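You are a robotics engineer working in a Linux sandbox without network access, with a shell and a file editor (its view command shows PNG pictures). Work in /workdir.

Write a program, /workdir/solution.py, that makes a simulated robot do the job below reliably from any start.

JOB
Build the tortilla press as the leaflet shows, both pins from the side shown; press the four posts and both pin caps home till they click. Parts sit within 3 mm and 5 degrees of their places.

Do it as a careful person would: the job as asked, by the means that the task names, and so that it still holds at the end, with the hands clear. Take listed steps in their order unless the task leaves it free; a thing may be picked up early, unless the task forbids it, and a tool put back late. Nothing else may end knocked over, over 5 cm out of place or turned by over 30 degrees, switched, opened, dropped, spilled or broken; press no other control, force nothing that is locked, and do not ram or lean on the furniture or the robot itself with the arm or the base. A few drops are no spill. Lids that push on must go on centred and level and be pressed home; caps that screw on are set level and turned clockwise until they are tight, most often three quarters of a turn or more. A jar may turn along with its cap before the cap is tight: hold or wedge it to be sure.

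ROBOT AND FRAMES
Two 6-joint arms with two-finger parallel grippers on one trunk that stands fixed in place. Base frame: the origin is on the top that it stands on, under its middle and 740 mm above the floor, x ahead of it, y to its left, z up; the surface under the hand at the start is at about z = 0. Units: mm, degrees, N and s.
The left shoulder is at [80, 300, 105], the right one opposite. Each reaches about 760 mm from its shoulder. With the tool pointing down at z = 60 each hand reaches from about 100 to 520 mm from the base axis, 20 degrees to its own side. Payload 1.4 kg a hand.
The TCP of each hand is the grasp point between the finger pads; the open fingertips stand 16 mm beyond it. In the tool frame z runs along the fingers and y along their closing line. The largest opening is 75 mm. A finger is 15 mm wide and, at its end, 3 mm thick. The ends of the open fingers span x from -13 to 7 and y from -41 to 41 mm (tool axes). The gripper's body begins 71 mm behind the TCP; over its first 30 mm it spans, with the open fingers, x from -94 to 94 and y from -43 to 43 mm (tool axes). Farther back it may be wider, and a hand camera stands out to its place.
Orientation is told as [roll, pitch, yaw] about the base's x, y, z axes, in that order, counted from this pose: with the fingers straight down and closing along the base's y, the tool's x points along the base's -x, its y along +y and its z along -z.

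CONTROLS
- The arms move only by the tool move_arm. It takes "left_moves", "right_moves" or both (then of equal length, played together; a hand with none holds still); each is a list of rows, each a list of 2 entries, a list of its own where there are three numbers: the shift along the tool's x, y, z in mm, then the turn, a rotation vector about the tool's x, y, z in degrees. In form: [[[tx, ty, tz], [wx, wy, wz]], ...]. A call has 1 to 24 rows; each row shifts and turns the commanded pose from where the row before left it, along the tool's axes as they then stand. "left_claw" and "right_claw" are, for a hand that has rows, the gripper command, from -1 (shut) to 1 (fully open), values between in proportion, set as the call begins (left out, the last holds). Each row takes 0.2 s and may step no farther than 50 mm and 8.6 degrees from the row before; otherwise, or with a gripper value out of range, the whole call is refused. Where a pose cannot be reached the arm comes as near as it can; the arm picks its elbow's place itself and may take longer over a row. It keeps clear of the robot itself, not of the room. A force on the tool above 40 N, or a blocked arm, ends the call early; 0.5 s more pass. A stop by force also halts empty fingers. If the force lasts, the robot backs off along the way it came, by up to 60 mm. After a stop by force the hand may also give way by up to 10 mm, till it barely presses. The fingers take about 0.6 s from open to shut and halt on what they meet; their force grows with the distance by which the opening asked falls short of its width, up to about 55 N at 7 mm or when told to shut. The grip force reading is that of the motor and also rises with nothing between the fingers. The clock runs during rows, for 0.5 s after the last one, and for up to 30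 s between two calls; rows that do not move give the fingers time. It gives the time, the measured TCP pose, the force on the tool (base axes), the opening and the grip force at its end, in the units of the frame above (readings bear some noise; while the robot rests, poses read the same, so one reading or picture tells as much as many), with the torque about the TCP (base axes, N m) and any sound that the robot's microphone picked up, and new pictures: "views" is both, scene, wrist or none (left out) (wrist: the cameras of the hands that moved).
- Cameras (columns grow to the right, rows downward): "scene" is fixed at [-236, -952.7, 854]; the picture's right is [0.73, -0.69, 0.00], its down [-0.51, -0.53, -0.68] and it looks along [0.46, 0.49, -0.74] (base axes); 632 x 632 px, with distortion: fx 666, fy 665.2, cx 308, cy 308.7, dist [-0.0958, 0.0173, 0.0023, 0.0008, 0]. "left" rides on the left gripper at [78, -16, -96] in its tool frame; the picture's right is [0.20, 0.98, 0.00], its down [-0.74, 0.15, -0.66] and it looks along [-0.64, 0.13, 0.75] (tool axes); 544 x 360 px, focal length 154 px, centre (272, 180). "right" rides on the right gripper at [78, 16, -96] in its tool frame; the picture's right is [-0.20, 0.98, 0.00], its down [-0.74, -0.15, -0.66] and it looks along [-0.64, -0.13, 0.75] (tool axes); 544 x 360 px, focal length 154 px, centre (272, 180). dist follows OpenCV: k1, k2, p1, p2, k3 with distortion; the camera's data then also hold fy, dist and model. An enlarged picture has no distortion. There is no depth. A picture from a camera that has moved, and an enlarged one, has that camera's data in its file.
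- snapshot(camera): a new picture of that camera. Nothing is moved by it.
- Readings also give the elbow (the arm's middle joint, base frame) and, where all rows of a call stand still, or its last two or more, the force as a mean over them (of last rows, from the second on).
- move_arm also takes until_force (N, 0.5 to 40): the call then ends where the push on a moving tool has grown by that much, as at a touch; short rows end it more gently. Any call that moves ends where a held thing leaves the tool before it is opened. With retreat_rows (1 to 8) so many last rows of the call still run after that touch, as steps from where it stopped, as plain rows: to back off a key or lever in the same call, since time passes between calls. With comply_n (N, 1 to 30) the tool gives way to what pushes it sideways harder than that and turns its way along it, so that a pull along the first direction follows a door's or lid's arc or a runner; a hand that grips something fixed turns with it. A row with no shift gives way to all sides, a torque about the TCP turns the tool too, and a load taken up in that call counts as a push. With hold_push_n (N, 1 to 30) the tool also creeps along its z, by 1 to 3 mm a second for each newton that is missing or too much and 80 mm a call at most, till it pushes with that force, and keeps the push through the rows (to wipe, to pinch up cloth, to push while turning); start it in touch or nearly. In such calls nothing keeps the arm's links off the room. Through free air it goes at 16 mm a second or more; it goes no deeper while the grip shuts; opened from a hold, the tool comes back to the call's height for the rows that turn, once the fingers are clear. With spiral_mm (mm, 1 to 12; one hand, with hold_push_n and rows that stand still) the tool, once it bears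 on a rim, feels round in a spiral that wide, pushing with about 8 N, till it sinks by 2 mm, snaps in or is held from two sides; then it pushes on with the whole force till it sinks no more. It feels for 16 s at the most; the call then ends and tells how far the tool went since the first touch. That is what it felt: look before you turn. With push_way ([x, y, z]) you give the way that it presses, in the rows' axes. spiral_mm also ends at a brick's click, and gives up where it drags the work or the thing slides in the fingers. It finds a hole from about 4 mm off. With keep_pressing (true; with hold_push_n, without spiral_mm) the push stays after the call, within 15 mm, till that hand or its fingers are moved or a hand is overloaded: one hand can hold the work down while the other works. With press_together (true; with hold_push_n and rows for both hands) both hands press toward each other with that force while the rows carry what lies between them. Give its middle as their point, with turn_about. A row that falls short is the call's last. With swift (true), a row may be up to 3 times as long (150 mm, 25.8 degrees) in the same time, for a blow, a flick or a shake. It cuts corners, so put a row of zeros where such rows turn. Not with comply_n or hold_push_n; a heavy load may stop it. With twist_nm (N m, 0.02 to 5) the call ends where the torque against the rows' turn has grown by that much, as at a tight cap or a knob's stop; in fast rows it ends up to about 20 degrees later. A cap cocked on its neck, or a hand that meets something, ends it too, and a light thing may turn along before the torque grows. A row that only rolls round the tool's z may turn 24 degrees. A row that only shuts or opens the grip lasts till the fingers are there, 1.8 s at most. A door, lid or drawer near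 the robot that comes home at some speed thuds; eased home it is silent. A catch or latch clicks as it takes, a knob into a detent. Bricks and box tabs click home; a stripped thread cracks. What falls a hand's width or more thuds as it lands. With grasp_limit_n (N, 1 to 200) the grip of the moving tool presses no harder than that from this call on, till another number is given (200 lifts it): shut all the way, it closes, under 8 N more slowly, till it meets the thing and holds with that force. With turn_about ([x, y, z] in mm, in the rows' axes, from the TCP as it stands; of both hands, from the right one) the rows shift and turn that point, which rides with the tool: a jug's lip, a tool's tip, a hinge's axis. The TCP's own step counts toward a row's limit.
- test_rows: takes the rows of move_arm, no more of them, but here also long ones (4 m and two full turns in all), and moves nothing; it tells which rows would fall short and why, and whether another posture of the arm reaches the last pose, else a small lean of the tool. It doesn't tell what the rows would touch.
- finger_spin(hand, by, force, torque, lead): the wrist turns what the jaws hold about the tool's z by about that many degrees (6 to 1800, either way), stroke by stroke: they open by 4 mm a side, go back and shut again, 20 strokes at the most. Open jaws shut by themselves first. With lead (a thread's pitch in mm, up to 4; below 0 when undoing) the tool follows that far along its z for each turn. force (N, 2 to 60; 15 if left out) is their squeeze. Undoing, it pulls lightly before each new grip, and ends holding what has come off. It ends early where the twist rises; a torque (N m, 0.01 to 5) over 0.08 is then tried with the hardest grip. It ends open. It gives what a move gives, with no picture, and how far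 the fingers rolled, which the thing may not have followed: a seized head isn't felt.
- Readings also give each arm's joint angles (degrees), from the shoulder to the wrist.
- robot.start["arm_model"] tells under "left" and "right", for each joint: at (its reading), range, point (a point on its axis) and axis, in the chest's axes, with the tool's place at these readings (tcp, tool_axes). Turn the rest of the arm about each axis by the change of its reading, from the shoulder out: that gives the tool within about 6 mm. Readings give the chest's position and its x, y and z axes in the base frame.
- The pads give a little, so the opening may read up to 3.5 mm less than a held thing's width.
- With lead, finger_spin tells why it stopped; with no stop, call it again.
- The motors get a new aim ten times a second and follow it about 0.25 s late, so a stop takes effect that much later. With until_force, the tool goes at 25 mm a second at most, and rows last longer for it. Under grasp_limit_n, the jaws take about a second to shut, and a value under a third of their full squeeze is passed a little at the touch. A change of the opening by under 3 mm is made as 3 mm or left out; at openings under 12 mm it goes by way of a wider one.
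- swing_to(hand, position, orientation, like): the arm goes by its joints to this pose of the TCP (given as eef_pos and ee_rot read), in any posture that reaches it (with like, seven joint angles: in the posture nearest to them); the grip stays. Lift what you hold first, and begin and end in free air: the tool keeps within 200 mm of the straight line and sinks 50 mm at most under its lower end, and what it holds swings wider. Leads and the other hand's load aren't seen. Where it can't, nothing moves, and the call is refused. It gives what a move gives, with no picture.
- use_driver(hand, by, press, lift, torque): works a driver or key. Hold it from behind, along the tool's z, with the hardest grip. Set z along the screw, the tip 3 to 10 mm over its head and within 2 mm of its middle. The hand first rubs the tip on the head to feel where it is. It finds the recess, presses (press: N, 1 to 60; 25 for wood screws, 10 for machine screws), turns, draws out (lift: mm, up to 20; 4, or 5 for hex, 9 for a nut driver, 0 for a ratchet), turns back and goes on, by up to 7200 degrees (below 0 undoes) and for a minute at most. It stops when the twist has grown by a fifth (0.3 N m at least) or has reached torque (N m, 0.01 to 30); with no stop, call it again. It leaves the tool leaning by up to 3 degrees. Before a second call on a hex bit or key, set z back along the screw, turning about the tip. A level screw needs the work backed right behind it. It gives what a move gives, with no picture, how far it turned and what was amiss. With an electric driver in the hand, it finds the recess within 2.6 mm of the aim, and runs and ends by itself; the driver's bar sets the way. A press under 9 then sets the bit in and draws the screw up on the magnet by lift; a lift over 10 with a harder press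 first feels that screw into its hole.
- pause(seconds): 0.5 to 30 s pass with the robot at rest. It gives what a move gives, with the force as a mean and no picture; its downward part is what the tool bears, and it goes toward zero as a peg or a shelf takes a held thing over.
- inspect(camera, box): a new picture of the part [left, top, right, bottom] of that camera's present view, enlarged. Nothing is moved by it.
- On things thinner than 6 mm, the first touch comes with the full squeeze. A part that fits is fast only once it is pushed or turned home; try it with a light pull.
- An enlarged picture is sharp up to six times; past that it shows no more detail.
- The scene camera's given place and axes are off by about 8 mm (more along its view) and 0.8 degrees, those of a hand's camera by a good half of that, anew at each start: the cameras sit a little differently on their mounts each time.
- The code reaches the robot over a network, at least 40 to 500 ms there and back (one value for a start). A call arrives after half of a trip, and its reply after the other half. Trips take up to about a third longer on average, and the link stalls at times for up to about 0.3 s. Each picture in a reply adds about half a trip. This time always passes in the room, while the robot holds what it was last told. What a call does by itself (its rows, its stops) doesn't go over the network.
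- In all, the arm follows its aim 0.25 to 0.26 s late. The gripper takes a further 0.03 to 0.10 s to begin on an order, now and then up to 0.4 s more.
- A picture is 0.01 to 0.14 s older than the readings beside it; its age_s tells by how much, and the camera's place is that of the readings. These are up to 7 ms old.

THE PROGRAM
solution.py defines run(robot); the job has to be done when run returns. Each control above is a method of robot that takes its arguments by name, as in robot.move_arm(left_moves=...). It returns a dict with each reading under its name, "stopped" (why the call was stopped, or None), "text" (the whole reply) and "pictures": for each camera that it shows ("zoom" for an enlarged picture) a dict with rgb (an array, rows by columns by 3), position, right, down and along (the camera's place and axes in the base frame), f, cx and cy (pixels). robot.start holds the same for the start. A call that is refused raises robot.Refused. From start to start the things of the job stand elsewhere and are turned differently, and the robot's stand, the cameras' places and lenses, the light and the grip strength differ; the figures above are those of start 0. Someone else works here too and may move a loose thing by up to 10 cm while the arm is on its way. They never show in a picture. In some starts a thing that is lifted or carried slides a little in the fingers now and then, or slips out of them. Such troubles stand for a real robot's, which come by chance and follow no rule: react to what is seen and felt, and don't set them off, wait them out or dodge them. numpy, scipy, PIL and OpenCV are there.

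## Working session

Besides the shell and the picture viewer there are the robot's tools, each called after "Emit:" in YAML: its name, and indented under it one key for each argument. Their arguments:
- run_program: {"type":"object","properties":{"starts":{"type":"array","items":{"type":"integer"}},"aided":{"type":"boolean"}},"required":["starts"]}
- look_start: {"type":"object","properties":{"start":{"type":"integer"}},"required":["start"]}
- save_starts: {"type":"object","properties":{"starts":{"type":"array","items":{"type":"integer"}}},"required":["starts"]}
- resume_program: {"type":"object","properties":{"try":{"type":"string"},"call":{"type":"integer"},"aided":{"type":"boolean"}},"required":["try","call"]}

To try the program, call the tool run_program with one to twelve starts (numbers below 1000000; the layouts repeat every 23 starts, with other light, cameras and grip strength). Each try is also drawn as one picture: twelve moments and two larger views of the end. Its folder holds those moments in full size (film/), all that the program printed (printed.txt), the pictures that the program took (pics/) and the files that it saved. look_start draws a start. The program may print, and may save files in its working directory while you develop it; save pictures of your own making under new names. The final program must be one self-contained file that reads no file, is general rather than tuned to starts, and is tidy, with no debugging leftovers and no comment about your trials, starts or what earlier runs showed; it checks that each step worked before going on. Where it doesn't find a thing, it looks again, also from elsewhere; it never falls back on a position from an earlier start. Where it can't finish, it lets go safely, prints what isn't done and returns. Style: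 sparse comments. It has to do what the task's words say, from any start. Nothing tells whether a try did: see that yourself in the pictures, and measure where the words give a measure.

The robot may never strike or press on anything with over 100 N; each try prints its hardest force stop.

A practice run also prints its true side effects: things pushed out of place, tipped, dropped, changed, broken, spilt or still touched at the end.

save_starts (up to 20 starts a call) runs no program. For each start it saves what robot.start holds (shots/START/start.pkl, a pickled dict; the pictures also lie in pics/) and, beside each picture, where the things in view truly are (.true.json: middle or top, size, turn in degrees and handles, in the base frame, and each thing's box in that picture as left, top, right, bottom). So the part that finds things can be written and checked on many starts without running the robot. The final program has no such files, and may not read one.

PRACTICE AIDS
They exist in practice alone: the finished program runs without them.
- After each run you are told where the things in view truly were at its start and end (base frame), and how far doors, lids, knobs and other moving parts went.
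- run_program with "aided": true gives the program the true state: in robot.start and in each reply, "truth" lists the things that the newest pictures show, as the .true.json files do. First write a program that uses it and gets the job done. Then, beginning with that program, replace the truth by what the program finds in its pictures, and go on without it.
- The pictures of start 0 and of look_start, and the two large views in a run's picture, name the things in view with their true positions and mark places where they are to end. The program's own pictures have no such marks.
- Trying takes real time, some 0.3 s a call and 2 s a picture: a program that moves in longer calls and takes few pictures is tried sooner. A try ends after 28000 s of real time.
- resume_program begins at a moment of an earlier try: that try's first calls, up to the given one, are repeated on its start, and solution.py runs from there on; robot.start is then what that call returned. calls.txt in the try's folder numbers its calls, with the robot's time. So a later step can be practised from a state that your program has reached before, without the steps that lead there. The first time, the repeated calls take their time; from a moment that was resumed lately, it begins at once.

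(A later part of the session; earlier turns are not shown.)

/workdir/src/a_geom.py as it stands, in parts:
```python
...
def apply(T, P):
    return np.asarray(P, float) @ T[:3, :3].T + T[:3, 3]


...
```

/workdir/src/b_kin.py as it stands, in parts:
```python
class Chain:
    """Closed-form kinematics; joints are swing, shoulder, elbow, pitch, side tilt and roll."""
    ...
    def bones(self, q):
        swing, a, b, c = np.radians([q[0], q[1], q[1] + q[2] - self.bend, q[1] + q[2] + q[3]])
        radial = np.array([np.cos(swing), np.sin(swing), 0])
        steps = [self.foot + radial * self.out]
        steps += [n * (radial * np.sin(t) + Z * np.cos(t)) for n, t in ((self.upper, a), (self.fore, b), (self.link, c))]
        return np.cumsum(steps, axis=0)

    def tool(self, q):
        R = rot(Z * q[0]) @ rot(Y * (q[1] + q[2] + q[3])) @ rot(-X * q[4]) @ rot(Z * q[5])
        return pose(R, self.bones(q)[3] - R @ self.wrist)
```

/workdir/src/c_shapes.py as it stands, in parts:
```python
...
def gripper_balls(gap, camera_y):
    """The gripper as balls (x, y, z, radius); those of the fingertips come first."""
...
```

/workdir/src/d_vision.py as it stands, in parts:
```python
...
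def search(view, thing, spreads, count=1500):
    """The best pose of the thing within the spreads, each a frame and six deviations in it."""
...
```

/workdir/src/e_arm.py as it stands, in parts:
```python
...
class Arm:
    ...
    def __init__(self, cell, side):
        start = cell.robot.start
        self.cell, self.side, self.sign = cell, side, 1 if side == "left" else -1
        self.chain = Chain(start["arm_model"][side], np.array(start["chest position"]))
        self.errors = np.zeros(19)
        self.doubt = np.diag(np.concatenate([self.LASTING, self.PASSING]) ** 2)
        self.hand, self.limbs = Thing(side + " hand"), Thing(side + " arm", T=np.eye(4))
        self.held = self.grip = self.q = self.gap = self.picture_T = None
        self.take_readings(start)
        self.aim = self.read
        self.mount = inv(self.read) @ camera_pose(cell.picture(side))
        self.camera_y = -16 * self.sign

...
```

```bash
cd /workdir/dev; cat pl.py; cat > t5.py <<'EOF'
from c import *
import re
D=pickle.load(open('/workdir/runs/010_start13/tests.pkl','rb'))
st=pickle.load(open('/workdir/shots/13/start.pkl','rb'))
ch=Chain(st['arm_model']['left'],np.array(st['chest position']))
print(ch.foot, ch.out, ch.upper, ch.fore, ch.link, ch.wrist)
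from collections import Counter
print(Counter(re.sub(r'[\d.]+(, )?','',t) for _,t in D))
rows=[]
for i,(Q,t) in enumerate(D):
    m=re.search(r'\(row (\d+): (.*?); short by ([\d.]+)',t)
    if m and 'body' in m.group(2):
        k=int(m.group(1))-1
        rows.append((i%3==2,1,Q[k],float(m.group(3)),Q[k-1]))
    elif not m: rows.append((i%3==2,0,Q[-1],0,Q[-1]))
pickle.dump(rows,open('t5.pkl','wb'))
def feats(q,mast):
    T=ch.tool(q); b=ch.bones(q)
    P=apply(T,[(0,0,0),(-44,0,-70),(-44,0,-180),(78,-16,-96),(-90,0,-55)])
    c=np.zeros(2) if mast else ch.foot[:2]
    return np.c_[np.linalg.norm(P[:,:2]-c,axis=1),P[:,2]].round().astype(int).tolist()
for mast in (0,1):
  for hit in (1,0):
    R=[r for r in rows if r[0]==mast and r[1]==hit]
    print('mast',mast,'hit',hit,len(R))
    for r in R[:28 if hit else 0]: print(r[2].round(),r[3],feats(r[2],mast))
EOF
python3 t5.py
```

```text
from c import *
import os,json
os.makedirs('/tmp/w',exist_ok=True); os.chdir('/tmp/w')
exec(open('/workdir/dev/hooks.py').read())
class Fake:
    def __init__(s,n): s.start=pickle.load(open(f'/workdir/shots/{n}/start.pkl','rb'))
def truth(s):
    T=[];seen=set()
    for c in ['scene','left','right']:
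        for t in json.load(open(f'/workdir/shots/{s}/pics/000_{c}.true.json'))['things']:
            k=(t['name'],tuple(t['centre']))
            if k not in seen: seen.add(k); T.append(t)
    N={t['name']:t for t in T}
    if 'tortilla press leaflet' not in N: T.append(dict(name='tortilla press leaflet',centre=[602,N['press base']['centre'][1]-30,0],yaw=-90))
    if 'pin board' not in N:
        p=max([t for t in T if t['name']=='hinge pin'],key=lambda t:t['centre'][0]); T.append(dict(name='pin board',centre=[p['centre'][0]-.5,p['centre'][1]+4,0],yaw=p['yaw']-90))
    return T
def world(s):
    cell=Cell(Fake(s)); from_truth(cell,truth(s)); return cell
if __name__=='__main__':
  for s in map(int,sys.argv[1:]):
    cell=world(s); b=Builder(cell)
    for n in POSTS:
        for p in cell.named(n):
            t=time.time()
            try: print(s,n,p.middle().round(),*map(describe,b.plan_post(p,1)),'%.1fs'%(time.time()-t))
            except Trouble as e: print(s,e,time.time()-t)
[ 60.  300.2 105. ] 20.000249998437518 264.0698581815047 252.2053924879482 74.01095118508862 [ -44.    -0.  -166.3]
Counter({'every row is in reach': 148, "left hand would fall short: row  (row : the arm would meet the robot's body; short by  mm and  degrees; no clear posture reaches the last pose from here)": 130, "left hand would fall short: row  (row : the arm would meet the robot's body; short by  mm and  degrees; no clear posture reaches the last pose from here; it does with the tool turned by [-] degrees about the base axes)": 45, "left hand would fall short: row  (row : the arm would meet the robot's body; short by  mm and  degrees; no clear posture reaches the last pose from here; it does with the tool turned by [--] degrees about the base axes)": 38, "left hand would fall short: row  (row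 : the arm would meet the robot's body; short by  mm and  degrees; another posture of the arm reaches the last pose)": 34, "left hand would fall short: row  (row : the arm would meet the robot's body; short by  mm and  degrees; no clear posture reaches the last pose from here; it does with the tool turned by [] degrees about the base axes)": 18, "left hand would fall short: row  (row : the arm would meet the robot's body; short by  mm and  degrees; no clear posture reaches the last pose from here; it does with the tool turned by [---] degrees about the base axes)": 7})
mast 0 hit 1 179
[ 63. -36. 146.  56.  11. -39.] 3.0 [[138, 46], [155, 126], [130, 231], [102, 115], [197, 125]]
[134.   1. 131.  71. -17. -31.] 5.0 [[142, 55], [183, 96], [221, 193], [145, 177], [209, 61]]
[ 51. -28. 136.  76.  -6. -48.] 4.0 [[114, 87], [137, 151], [145, 260], [129, 193], [167, 130]]
[-58. -29. 144.  74.  24.  66.] 11.0 [[136, 81], [119, 125], [130, 224], [138, 201], [126, 91]]
[-87.  17.  86.  73.  -0. -52.] 28.0 [[342, 118], [363, 190], [355, 300], [318, 212], [393, 177]]
[-33. -10. 133.  75.   3.   9.] 7.0 [[98, 67], [159, 120], [192, 225], [50, 182], [198, 92]]
[-31. -41. 142.  69. -10.  45.] 6.0 [[112, 71], [130, 150], [109, 256], [70, 145], [170, 146]]
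[104. -37. 138.  81. -28.  96.] 13.0 [[116, 85], [117, 167], [112, 264], [127, 132], [139, 176]]
[-61. -21. 137.  80.  11.  32.] 18.0 [[93, 85], [129, 137], [155, 242], [70, 201], [160, 109]]
[ 53. -39. 151.  53.  17. -46.] 9.0 [[138, 34], [149, 116], [119, 218], [107, 93], [189, 120]]
[ -4. -39. 144.  74. -10. -91.] 18.0 [[135, 76], [112, 137], [108, 245], [184, 185], [114, 114]]
[-46. -35. 140.  70.  -5.  56.] 6.0 [[119, 71], [136, 146], [127, 255], [100, 157], [169, 136]]
[-96.  15.  90.  70.   0.  36.] 16.0 [[327, 112], [355, 185], [346, 294], [253, 201], [395, 173]]
[  93.  -31.  138.   83.   26. -114.] 7.0 [[116, 76], [115, 158], [126, 255], [177, 123], [125, 167]]
[-89.   9.  97.  68.  -3.  60.] 12.0 [[319, 113], [332, 187], [320, 296], [273, 199], [359, 177]]
[-57. -35. 137.  62.  -8.  26.] 5.0 [[150, 88], [168, 168], [137, 273], [58, 155], [214, 168]]
[-45. -21. 145.  69.  20.  56.] 4.0 [[129, 59], [130, 105], [149, 206], [126, 178], [145, 73]]
[-54. -34. 143.  45.  -7.  15.] 10.0 [[189, 66], [197, 149], [149, 247], [77, 117], [244, 156]]
[104.   3. 129.  82.  -5.  -7.] 13.0 [[91, 74], [164, 108], [224, 199], [87, 198], [193, 70]]
[ 11. -22. 140.  70.   6.  33.] 5.0 [[102, 58], [141, 119], [157, 227], [68, 166], [177, 96]]
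[ 37. -13. 133.  82. -13. -28.] 8.0 [[100, 92], [144, 137], [181, 236], [106, 212], [173, 104]]
[-50. -31. 144.  50. -10.  31.] 6.0 [[166, 48], [182, 129], [151, 233], [77, 113], [226, 130]]
[-72. -43. 147.  66.   8. -36.] 6.0 [[102, 54], [124, 133], [103, 240], [81, 130], [167, 129]]
[ 45. -43. 149.  59.   8. -28.] 6.0 [[117, 44], [136, 124], [107, 229], [71, 113], [182, 124]]
[-110.   15.   90.   70.    0.   21.] 101.0 [[321, 112], [355, 185], [346, 294], [236, 200], [400, 174]]
[ 96. -28. 140.  68.  16. -92.] 7.0 [[148, 56], [149, 136], [146, 241], [192, 127], [163, 134]]
[ 17. -38. 138.  79.   2.  85.] 5.0 [[121, 93], [113, 161], [110, 271], [149, 191], [124, 145]]
[-48. -11. 133.  75.   5.  16.] 4.0 [[102, 68], [160, 122], [191, 226], [56, 183], [197, 93]]
mast 0 hit 0 101
mast 1 hit 1 93
[-85.   5. 113.  47.  -5.  20.] 5.0 [[87, 63], [86, 142], [87, 248], [134, 133], [104, 141]]
[-90.  17.  86.  73.  -0. -82.] 6.0 [[64, 120], [88, 190], [83, 300], [86, 216], [128, 175]]
[-82.  15.  90.  70.   0. -54.] 7.0 [[79, 113], [120, 185], [115, 294], [10, 206], [166, 172]]
[-97.  15.  90.  70.   0.  35.] 23.0 [[51, 112], [55, 185], [46, 294], [99, 201], [89, 173]]
[-86.  15.  90.  70.   0. -43.] 8.0 [[59, 112], [99, 185], [93, 294], [26, 204], [145, 173]]
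[-92.  15.  90.  70.   0. -96.] 6.0 [[65, 116], [74, 185], [67, 294], [106, 213], [109, 170]]
[-107.   15.   90.   70.    0.   85.] 105.0 [[55, 115], [61, 185], [53, 294], [90, 209], [97, 170]]
[-95.  15.  90.  70.   0. -96.] 45.0 [[62, 116], [62, 185], [54, 294], [115, 213], [93, 170]]
[-102.   15.   90.   70.    0.  -21.] 76.0 [[25, 112], [49, 185], [40, 294], [87, 201], [94, 174]]
[ -92.   15.   90.   70.    0. -106.] 10.0 [[72, 116], [72, 185], [66, 294], [119, 215], [102, 169]]
[-95.  15.  90.  70.   0. -50.] 63.0 [[29, 113], [62, 185], [55, 294], [70, 205], [108, 173]]
[-113.   15.   90.   70.    0.  105.] 142.0 [[77, 116], [85, 185], [79, 294], [91, 212], [118, 169]]
[-86.  12. 106.  60.   1.  57.] 9.0 [[122, 63], [88, 133], [85, 243], [184, 158], [70, 118]]
[-104.   15.   90.   70.    0.   41.] 59.0 [[28, 112], [51, 185], [42, 294], [78, 202], [96, 173]]
[-80.  22.  97.  74.  -6. -17.] 7.0 [[83, 61], [108, 117], [130, 224], [84, 175], [136, 91]]
[-88.  15.  90.  70.   0. -48.] 29.0 [[51, 113], [91, 185], [85, 294], [34, 205], [138, 173]]
[-98.  15.  90.  70.   0. -33.] 12.0 [[21, 112], [52, 185], [43, 294], [79, 203], [98, 173]]
[-105.   15.   90.   70.    0.   10.] 77.0 [[16, 111], [53, 185], [44, 294], [76, 200], [100, 174]]
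[-100.   15.   90.   70.    0.  -74.] 116.0 [[56, 114], [50, 185], [40, 294], [118, 209], [82, 171]]
[-96.  15.  90.  70.   0. -58.] 84.0 [[34, 113], [59, 185], [51, 294], [82, 206], [103, 172]]
[-95.  20.  87.  65.   3. -23.] 4.0 [[58, 99], [90, 175], [73, 284], [38, 182], [138, 167]]
[-103.   15.   90.   70.    0.   77.] 77.0 [[56, 114], [50, 185], [41, 294], [105, 207], [82, 171]]
[-107.   15.   90.   70.    0.  -37.] 66.0 [[60, 112], [59, 185], [51, 294], [123, 203], [88, 173]]
[-86.  17.  99.  59. -12.  76.] 3.0 [[108, 60], [88, 138], [100, 245], [180, 136], [76, 133]]
[-105.   15.   90.   70.    0.   92.] 86.0 [[63, 115], [53, 185], [44, 294], [111, 210], [81, 170]]
[-92.  15.  90.  70.   0. -87.] 26.0 [[57, 115], [71, 185], [64, 294], [96, 212], [109, 170]]
[-90.  16.  91.  69.   1. -97.] 5.0 [[70, 108], [84, 178], [77, 288], [102, 204], [120, 164]]
[-82.   8. 111.  59.  -3. -87.] 5.0 [[50, 65], [97, 132], [102, 242], [35, 166], [142, 115]]
mast 1 hit 0 47
```

```bash
cd /workdir/dev; cat > t6.py <<'EOF'
from c import *
import re
D=pickle.load(open('/workdir/runs/010_start13/tests.pkl','rb'))
st=pickle.load(open('/workdir/shots/13/start.pkl','rb'))
ch=Chain(st['arm_model']['left'],np.array(st['chest position']))
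pos,neg=[],[]
for Q,t in D:
    m=re.search(r'\(row (\d+): (.*?); short by ([\d.]+)',t)
    k=int(m.group(1))-1 if m else 24
    if m: pos.append((Q[k],float(m.group(3))))
    neg+=list(Q[max(0,k-4):k])
B=gripper_balls(75,-16)
n=len(B); nf=(B[:,3]==0).sum()
groups={'tips':np.flatnonzero((B[:,3]==0)&(B[:,2]>-25)),'fing':np.flatnonzero((B[:,3]==0)&(B[:,2]<=-25)),'body':np.arange(nf,nf+25),'motor':np.arange(nf+25,nf+30),'knob':np.array([nf+30]),'cam':np.array([n-1])}
def seg(P,a,b):
    s=np.clip((P-a)@(b-a)/((b-a)@(b-a)),0,1); return np.linalg.norm(P-a-s[:,None]*(b-a),axis=1)
def F(q):
    T=ch.tool(q); b=ch.bones(q); P=apply(T,B[:,:3]); f=ch.foot*(1,1,0)
    ob={'foot':seg(P,f,f+60*Z),'sh':seg(P,b[0],b[0]+Z),'upper':seg(P,b[0],b[1]),'mfoot':seg(P,0*Z,60*Z),'mast':seg(P,np.array((0,0,60.)),np.array((-180,0,720.)))}
    return {(g,o):(d[i]-B[i,3]).min() for g,i in groups.items() for o,d in ob.items()}
FP=[F(q) for q,_ in pos]; FN=[F(q) for q in neg]
K=list(FP[0]); AP=np.array([[f[k] for k in K] for f in FP]); AN=np.array([[f[k] for k in K] for f in FN])
lo=AN.min(0)
left=np.ones(len(AP),bool)
for it in range(10):
    cover=((AP<lo)&left[:,None]).sum(0); j=cover.argmax()
    if cover[j]==0: break
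    print(K[j],'thr %.1f'%lo[j],np.sort(AN[:,j])[:8],'covers',cover[j]); left&=~(AP[:,j]<lo[j])
print('left',left.sum(),'of',len(AP))
for i in np.flatnonzero(left)[:50]:
    d=AP[i]-lo; o=np.argsort(d)[:3]; print(pos[i][0].round(),pos[i][1],[(K[j],round(AP[i,j]),round(lo[j])) for j in o])
EOF
python3 t6.py
```

```text
('motor', 'mast') thr 52.0 [52.  52.2 52.3 52.8 58.2 59.8 60.5 60.6] covers 70
('fing', 'sh') thr 43.1 [43.1 44.  44.6 45.9 46.  46.6 47.  47.3] covers 49
('fing', 'mast') thr 22.1 [22.1 23.2 23.7 23.8 25.2 25.4 25.9 26.1] covers 15
('cam', 'mast') thr 14.8 [14.8 16.  16.7 18.4 18.8 19.5 19.8 21.6] covers 13
('cam', 'sh') thr 44.5 [44.5 45.1 45.1 46.7 47.2 47.9 48.3 48.5] covers 12
('tips', 'mfoot') thr 38.9 [38.9 41.  41.1 41.8 41.8 41.8 42.3 42.7] covers 5
('cam', 'upper') thr 30.2 [30.2 34.2 35.1 35.8 37.4 39.  39.2 39.6] covers 5
('fing', 'foot') thr 49.4 [49.4 53.2 56.8 59.5 64.6 64.6 66.  66.2] covers 4
('cam', 'foot') thr 75.6 [75.6 76.3 78.6 78.7 78.8 80.5 81.2 83.4] covers 3
('tips', 'sh') thr 42.8 [42.8 45.1 46.4 47.  47.2 48.1 49.6 51. ] covers 2
left 94 of 272
[ 63. -36. 146.  56.  11. -39.] 3.0 [(('cam', 'foot'), 98, 76), (('fing', 'upper'), 71, 44), (('body', 'upper'), 78, 51)]
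[-85.   5. 113.  47.  -5.  20.] 5.0 [(('tips', 'mfoot'), 43, 39), (('fing', 'mfoot'), 50, 40), (('fing', 'mast'), 39, 22)]
[134.   1. 131.  71. -17. -31.] 5.0 [(('fing', 'upper'), 82, 44), (('fing', 'sh'), 82, 43), (('tips', 'upper'), 87, 43)]
[ 51. -28. 136.  76.  -6. -48.] 4.0 [(('fing', 'upper'), 46, 44), (('fing', 'sh'), 46, 43), (('tips', 'upper'), 47, 43)]
[-90.  17.  86.  73.  -0. -82.] 6.0 [(('tips', 'mfoot'), 49, 39), (('tips', 'mast'), 35, 23), (('fing', 'mast'), 42, 22)]
[-31. -41. 142.  69. -10.  45.] 6.0 [(('fing', 'upper'), 45, 44), (('fing', 'sh'), 45, 43), (('body', 'sh'), 59, 51)]
[ 53. -39. 151.  53.  17. -46.] 9.0 [(('cam', 'foot'), 95, 76), (('body', 'upper'), 72, 51), (('body', 'sh'), 72, 51)]
[-57. -35. 137.  62.  -8.  26.] 5.0 [(('cam', 'sh'), 46, 45), (('cam', 'upper'), 43, 30), (('cam', 'foot'), 93, 76)]
[-45. -21. 145.  69.  20.  56.] 4.0 [(('fing', 'upper'), 46, 44), (('fing', 'sh'), 46, 43), (('body', 'upper'), 65, 51)]
[104.   3. 129.  82.  -5.  -7.] 13.0 [(('cam', 'upper'), 47, 30), (('tips', 'upper'), 66, 43), (('tips', 'sh'), 66, 43)]
[ 11. -22. 140.  70.   6.  33.] 5.0 [(('fing', 'upper'), 44, 44), (('fing', 'sh'), 44, 43), (('tips', 'upper'), 51, 43)]
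[-72. -43. 147.  66.   8. -36.] 6.0 [(('body', 'upper'), 49, 51), (('body', 'sh'), 49, 51), (('fing', 'upper'), 46, 44)]
[-95.  15.  90.  70.   0. -50.] 63.0 [(('tips', 'mfoot'), 40, 39), (('cam', 'mast'), 16, 15), (('motor', 'mast'), 55, 52)]
[ 96. -28. 140.  68.  16. -92.] 7.0 [(('fing', 'upper'), 67, 44), (('fing', 'sh'), 66, 43), (('body', 'upper'), 86, 51)]
[ 17. -38. 138.  79.   2.  85.] 5.0 [(('fing', 'upper'), 44, 44), (('fing', 'sh'), 43, 43), (('tips', 'upper'), 45, 43)]
[-48. -11. 133.  75.   5.  16.] 4.0 [(('cam', 'upper'), 33, 30), (('cam', 'sh'), 68, 45), (('tips', 'upper'), 70, 43)]
[-86.  12. 106.  60.   1.  57.] 9.0 [(('fing', 'mast'), 24, 22), (('fing', 'mfoot'), 48, 40), (('body', 'mfoot'), 69, 56)]
[ 76. -31. 139.  72.  10. -88.] 6.0 [(('fing', 'upper'), 59, 44), (('fing', 'sh'), 59, 43), (('tips', 'upper'), 69, 43)]
[-80.  22.  97.  74.  -6. -17.] 7.0 [(('tips', 'mfoot'), 41, 39), (('fing', 'mfoot'), 49, 40), (('fing', 'mast'), 39, 22)]
[-62. -25. 142.  63.  -9. -78.] 5.0 [(('fing', 'upper'), 70, 44), (('fing', 'sh'), 70, 43), (('body', 'upper'), 88, 51)]
[ 79.  -5. 152.  50. -37. -63.] 15.0 [(('motor', 'foot'), 119, 99), (('body', 'foot'), 106, 72), (('motor', 'upper'), 102, 64)]
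[  43.  -23.  138.   77.   31. -115.] 3.0 [(('fing', 'upper'), 62, 44), (('fing', 'sh'), 62, 43), (('body', 'upper'), 81, 51)]
[-76. -14. 145.  68.  34.  59.] 3.0 [(('fing', 'upper'), 64, 44), (('fing', 'sh'), 64, 43), (('motor', 'foot'), 123, 99)]
[-85. -28. 138.  68.  -2.  50.] 11.0 [(('fing', 'upper'), 58, 44), (('fing', 'sh'), 57, 43), (('tips', 'upper'), 67, 43)]
[-72. -41. 135.  64.  -6.  15.] 9.0 [(('cam', 'sh'), 45, 45), (('cam', 'upper'), 34, 30), (('cam', 'foot'), 94, 76)]
[ 20. -37. 138.  74.  16. -76.] 4.0 [(('fing', 'upper'), 44, 44), (('fing', 'sh'), 44, 43), (('tips', 'upper'), 53, 43)]
[-86.  17.  99.  59. -12.  76.] 3.0 [(('fing', 'mast'), 23, 22), (('fing', 'mfoot'), 54, 40), (('tips', 'mfoot'), 53, 39)]
[ -1. -31. 147.  63.  -3.  70.] 8.0 [(('fing', 'upper'), 46, 44), (('fing', 'sh'), 46, 43), (('body', 'upper'), 62, 51)]
[ 93. -21. 145.  61. -26. 101.] 13.0 [(('fing', 'upper'), 77, 44), (('fing', 'sh'), 77, 43), (('motor', 'foot'), 136, 99)]
[ 63. -33. 146.  38. -12.  21.] 5.0 [(('cam', 'foot'), 82, 76), (('cam', 'sh'), 56, 45), (('cam', 'upper'), 56, 30)]
[-92.  15.  90.  70.   0. -87.] 26.0 [(('tips', 'mast'), 18, 23), (('fing', 'mast'), 22, 22), (('tips', 'mfoot'), 39, 39)]
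[-90.  16.  91.  69.   1. -97.] 5.0 [(('tips', 'mfoot'), 42, 39), (('tips', 'mast'), 30, 23), (('fing', 'mast'), 29, 22)]
[ 39. -38. 137.  79.   0. -12.] 3.0 [(('cam', 'upper'), 34, 30), (('tips', 'upper'), 47, 43), (('tips', 'sh'), 47, 43)]
[ 29. -10. 134.  68.   0.   1.] 4.0 [(('cam', 'upper'), 36, 30), (('cam', 'sh'), 53, 45), (('cam', 'foot'), 102, 76)]
[  9.  -7. 133.  80. -14. -23.] 4.0 [(('tips', 'upper'), 47, 43), (('tips', 'sh'), 47, 43), (('fing', 'upper'), 49, 44)]
[-55. -34. 148.  61. -16.  74.] 14.0 [(('fing', 'upper'), 48, 44), (('fing', 'sh'), 48, 43), (('body', 'upper'), 64, 51)]
[125. -15. 136.  66. -10. -52.] 6.0 [(('fing', 'upper'), 73, 44), (('fing', 'sh'), 73, 43), (('tips', 'upper'), 85, 43)]
[-55. -29. 146.  63.  -0.  63.] 7.0 [(('fing', 'upper'), 45, 44), (('fing', 'sh'), 45, 43), (('body', 'upper'), 63, 51)]
[-59. -15. 138.  71.  -5. -18.] 9.0 [(('fing', 'upper'), 65, 44), (('fing', 'sh'), 65, 43), (('tips', 'upper'), 66, 43)]
[-83. -25. 138.  71. -17. 108.] 4.0 [(('fing', 'upper'), 70, 44), (('fing', 'sh'), 70, 43), (('tips', 'upper'), 82, 43)]
[ -1. -10. 137.  75.  -9. -22.] 3.0 [(('fing', 'upper'), 48, 44), (('tips', 'upper'), 48, 43), (('fing', 'sh'), 48, 43)]
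[-91.  15.  90.  70.   0. -81.] 10.0 [(('tips', 'mfoot'), 40, 39), (('tips', 'mast'), 26, 23), (('fing', 'mast'), 37, 22)]
[ 75.   3. 138.  63. -14. -27.] 14.0 [(('fing', 'upper'), 80, 44), (('fing', 'sh'), 80, 43), (('tips', 'foot'), 83, 45)]
[120.  -4. 129.  74. -13. -30.] 6.0 [(('fing', 'upper'), 84, 44), (('fing', 'sh'), 84, 43), (('tips', 'upper'), 85, 43)]
[-78.  38.  79.  74. -22. -56.] 7.0 [(('tips', 'mfoot'), 51, 39), (('fing', 'mfoot'), 72, 40), (('tips', 'mast'), 56, 23)]
[ 73. -31. 150.  65. -25. -81.] 13.0 [(('fing', 'upper'), 46, 44), (('fing', 'sh'), 46, 43), (('body', 'upper'), 59, 51)]
[-89.  15.  90.  70.   0.  -8.] 5.0 [(('tips', 'mfoot'), 44, 39), (('fing', 'mast'), 30, 22), (('tips', 'mast'), 34, 23)]
[ 79.  -6. 141.  65.  24.  48.] 13.0 [(('fing', 'upper'), 69, 44), (('fing', 'sh'), 69, 43), (('body', 'upper'), 88, 51)]
[ 85. -27. 138.  70.  -3. -56.] 10.0 [(('fing', 'upper'), 53, 44), (('fing', 'sh'), 53, 43), (('tips', 'upper'), 63, 43)]
[  3. -27. 139.  69.   1.  28.] 9.0 [(('cam', 'upper'), 39, 30), (('cam', 'sh'), 55, 45), (('fing', 'upper'), 60, 44)]
```

```bash
cd /workdir/dev; cat >> t6.py <<'EOF'
print('-----')
from scipy.optimize import minimize
def prep(qs):
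    P=np.array([apply(ch.tool(q),B[:,:3]) for q in qs]); b=np.array([ch.bones(q) for q in qs]); return P,b,np.array(qs)
PP,PN=prep([q for q,_ in pos]),prep(neg)
def segv(P,a,b):
    a=a[...,None,:];b=b[...,None,:]
    s=np.clip(((P-a)*(b-a)).sum(-1)/((b-a)**2).sum(-1),0,1); return np.linalg.norm(P-a-s[...,None]*(b-a),axis=-1)
def box(P,lo,hi):
    d=np.maximum(np.array(lo)-P,P-np.array(hi)); return np.linalg.norm(np.maximum(d,0),axis=-1)+np.minimum(d.max(-1),0)
names='rup x0 x1 py ztop rm hm rmast mx rcam rmotor mx0 rsh'.split()
x0=np.array([42,-40,40,105,60,48,80,25,-180,10,31,0,44.])
def dist(S,x,each=False):
    P,b,q=S; R=B[:,3].copy(); R[-1]=x[9]; R[groups['motor']]=x[10]; R[-7:-1]=0
    f=ch.foot*(1,1,0)
    rr=np.linalg.norm(P[...,:2],axis=-1)
    d=np.stack([segv(P,b[:,0],b[:,1])-x[0],box(P-f,(x[1],-x[3],-50),(x[2],x[3],x[4])),np.hypot(np.maximum(rr-x[5],0),np.maximum(P[...,2]-x[6],0))+np.minimum(np.maximum(rr-x[5],P[...,2]-x[6]),0),segv(P,np.array((x[11],0,60.)),np.array((x[8],0,720.)))-x[7],np.linalg.norm(P-b[:,:1],axis=-1)-x[12]])-R
    return d.min(-1) if each else d.min((0,2))
def loss(x):
    return np.logaddexp(0,dist(PP,x)/1.5).clip(0,6).sum()+np.logaddexp(0,-dist(PN,x)/1.5).clip(0,6).sum()+1e-3*((x-x0)**2).sum()
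r=minimize(loss,x0,method='Powell',options=dict(maxiter=5,xtol=.05)); print(dict(zip(names,r.x.round(1))),r.fun)
dp,dn=dist(PP,r.x),dist(PN,r.x)
print((dp>0).sum(),(dn<0).sum(),np.sort(dp)[-15:],np.sort(dn)[:15])
for i in np.argsort(-dp)[:10]: print(pos[i][0].round(),pos[i][1],dist(PP,r.x,1)[:,i],ch.tool(pos[i][0])[:3,3])
for i in np.argsort(dn)[:10]: print(neg[i].round(),dist(PN,r.x,1)[:,i],ch.tool(neg[i])[:3,3])
EOF
time python3 t6.py | sed -n '/-----/,$p'
```

```text
-----
{'rup': np.float64(46.7), 'x0': np.float64(-35.9), 'x1': np.float64(33.6), 'py': np.float64(105.9), 'ztop': np.float64(59.4), 'rm': np.float64(29.0), 'hm': np.float64(99.1), 'rmast': np.float64(20.7), 'mx': np.float64(-160.5), 'rcam': np.float64(11.8), 'rmotor': np.float64(33.8), 'mx0': np.float64(0.8), 'rsh': np.float64(44.0)} 206.0436574236143
39 33 [ 3.5  3.7  3.9  4.   4.3  4.4  6.2  6.8  8.3 11.7 15.5 21.8 28.9 29.8 90.4] [-10.4  -7.2  -6.3  -5.4  -5.1  -4.8  -3.9  -3.6  -3.2  -3.1  -2.6  -2.6  -2.2  -1.9  -1.6]
[-80.  30.  87.  39. -34.  51.] 6.0 [214.7 268.1  90.4 102.2 315.4] [  80.3 -170.2   56.8]
[-125.   15.   90.   70.    0.  -18.] 175.0 [138.7 198.7  73.6  29.8 192.3] [-136.6   47.7  111.5]
[-125.   15.   90.   70.    0.  -35.] 163.0 [165.7 196.3  78.1  28.9 218.1] [-148.4   49.1  112. ]
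[-78.  38.  79.  74. -22. -56.] 7.0 [181.3 214.7  21.8  34.7 254.7] [ 40.  -71.6  49.6]
[ 63. -33. 146.  38. -12.  21.] 5.0 [ 15.5  24.  357.8 367.2  18.2] [171.3 472.9  52.6]
[-83.  33.  84.  78.  -0.  -1.] 6.0 [108.8 166.8  11.7  25.1 184.9] [95.9 -1.2 45.7]
[-59. -15. 138.  71.  -5. -18.] 9.0 [ 15.6   8.3 122.8 134.4  21.1] [ 85.8 206.   55.1]
[136. -12. 134.  72.  -9. -30.] 4.0 [ 18.1   6.8 325.2 332.6  20.9] [ 14.8 411.4  65.2]
[-84. -44. 148.  44. -26.  34.] 10.0 [ 6.2 29.3 64.5 64.3  8.9] [ 30.2 112.7  78.5]
[-20. -30. 137.  55.  -1.   3.] 5.0 [  4.4  78.  234.4 248.1   8.1] [222.2 240.3  78. ]
[ 37. -23. 132.  74.   0.   8.] [-10.4  28.  307.6 311.8  27. ] [145.1 374.7  86.8]
[ 89.  13. 128.  70.  -4.  -6.] [ 20.   -7.2 372.  382.5  44.1] [ 79.4 416.9  27. ]
[-33.  -9. 131.  74.   3.   9.] [ -6.3  30.5 203.6 216.   32.9] [159.6 252.5  69.7]
[ 99.  -8. 135.  71.  -1.  -4.] [ -5.4  -4.  335.2 342.   21.5] [ 50.6 402.6  52.6]
[-38.   3. 136.  69.  -5.  -8.] [  3.1  -5.1 167.6 177.3  25.3] [118.3 228.5  33.3]
[ 82. -43. 132.  70.  -2.   5.] [ -4.8  51.6 297.2 300.5  22.1] [ 79.2 427.4 121.8]
[-90.  15.  90.  70.   0.   5.] [120.3 176.1  -3.9   5.7 175.3] [ 63.2 -17.6 111.4]
[-43. -39. 136.  82.  -0.  98.] [ -3.6  53.7 182.3 195.5  -0.8] [174.2 253.8  99.2]
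[-33. -25. 150.  59. -31. -82.] [ 20.8  -3.2 122.  130.2  23.6] [ 96.6 130.6  58.1]
[-37. -21. 132.  71.   1.  15.] [ -3.1  37.4 189.6 203.7  25.2] [166.9 235.4  80. ]
real	1m4.945s
user	0m59.360s
sys	0m5.347s
```

```bash
cd /workdir/dev; python3 -c "
import cv2,numpy as np
ims=[]
for s in (1,3,7,13):
    im=cv2.imread(f'/workdir/shots/{s}/pics/000_scene.png'); ims.append(im)
cv2.imwrite('o.jpg',np.vstack([np.hstack(ims[:2]),np.hstack(ims[2:])]))"
```

```text
(no output)
```

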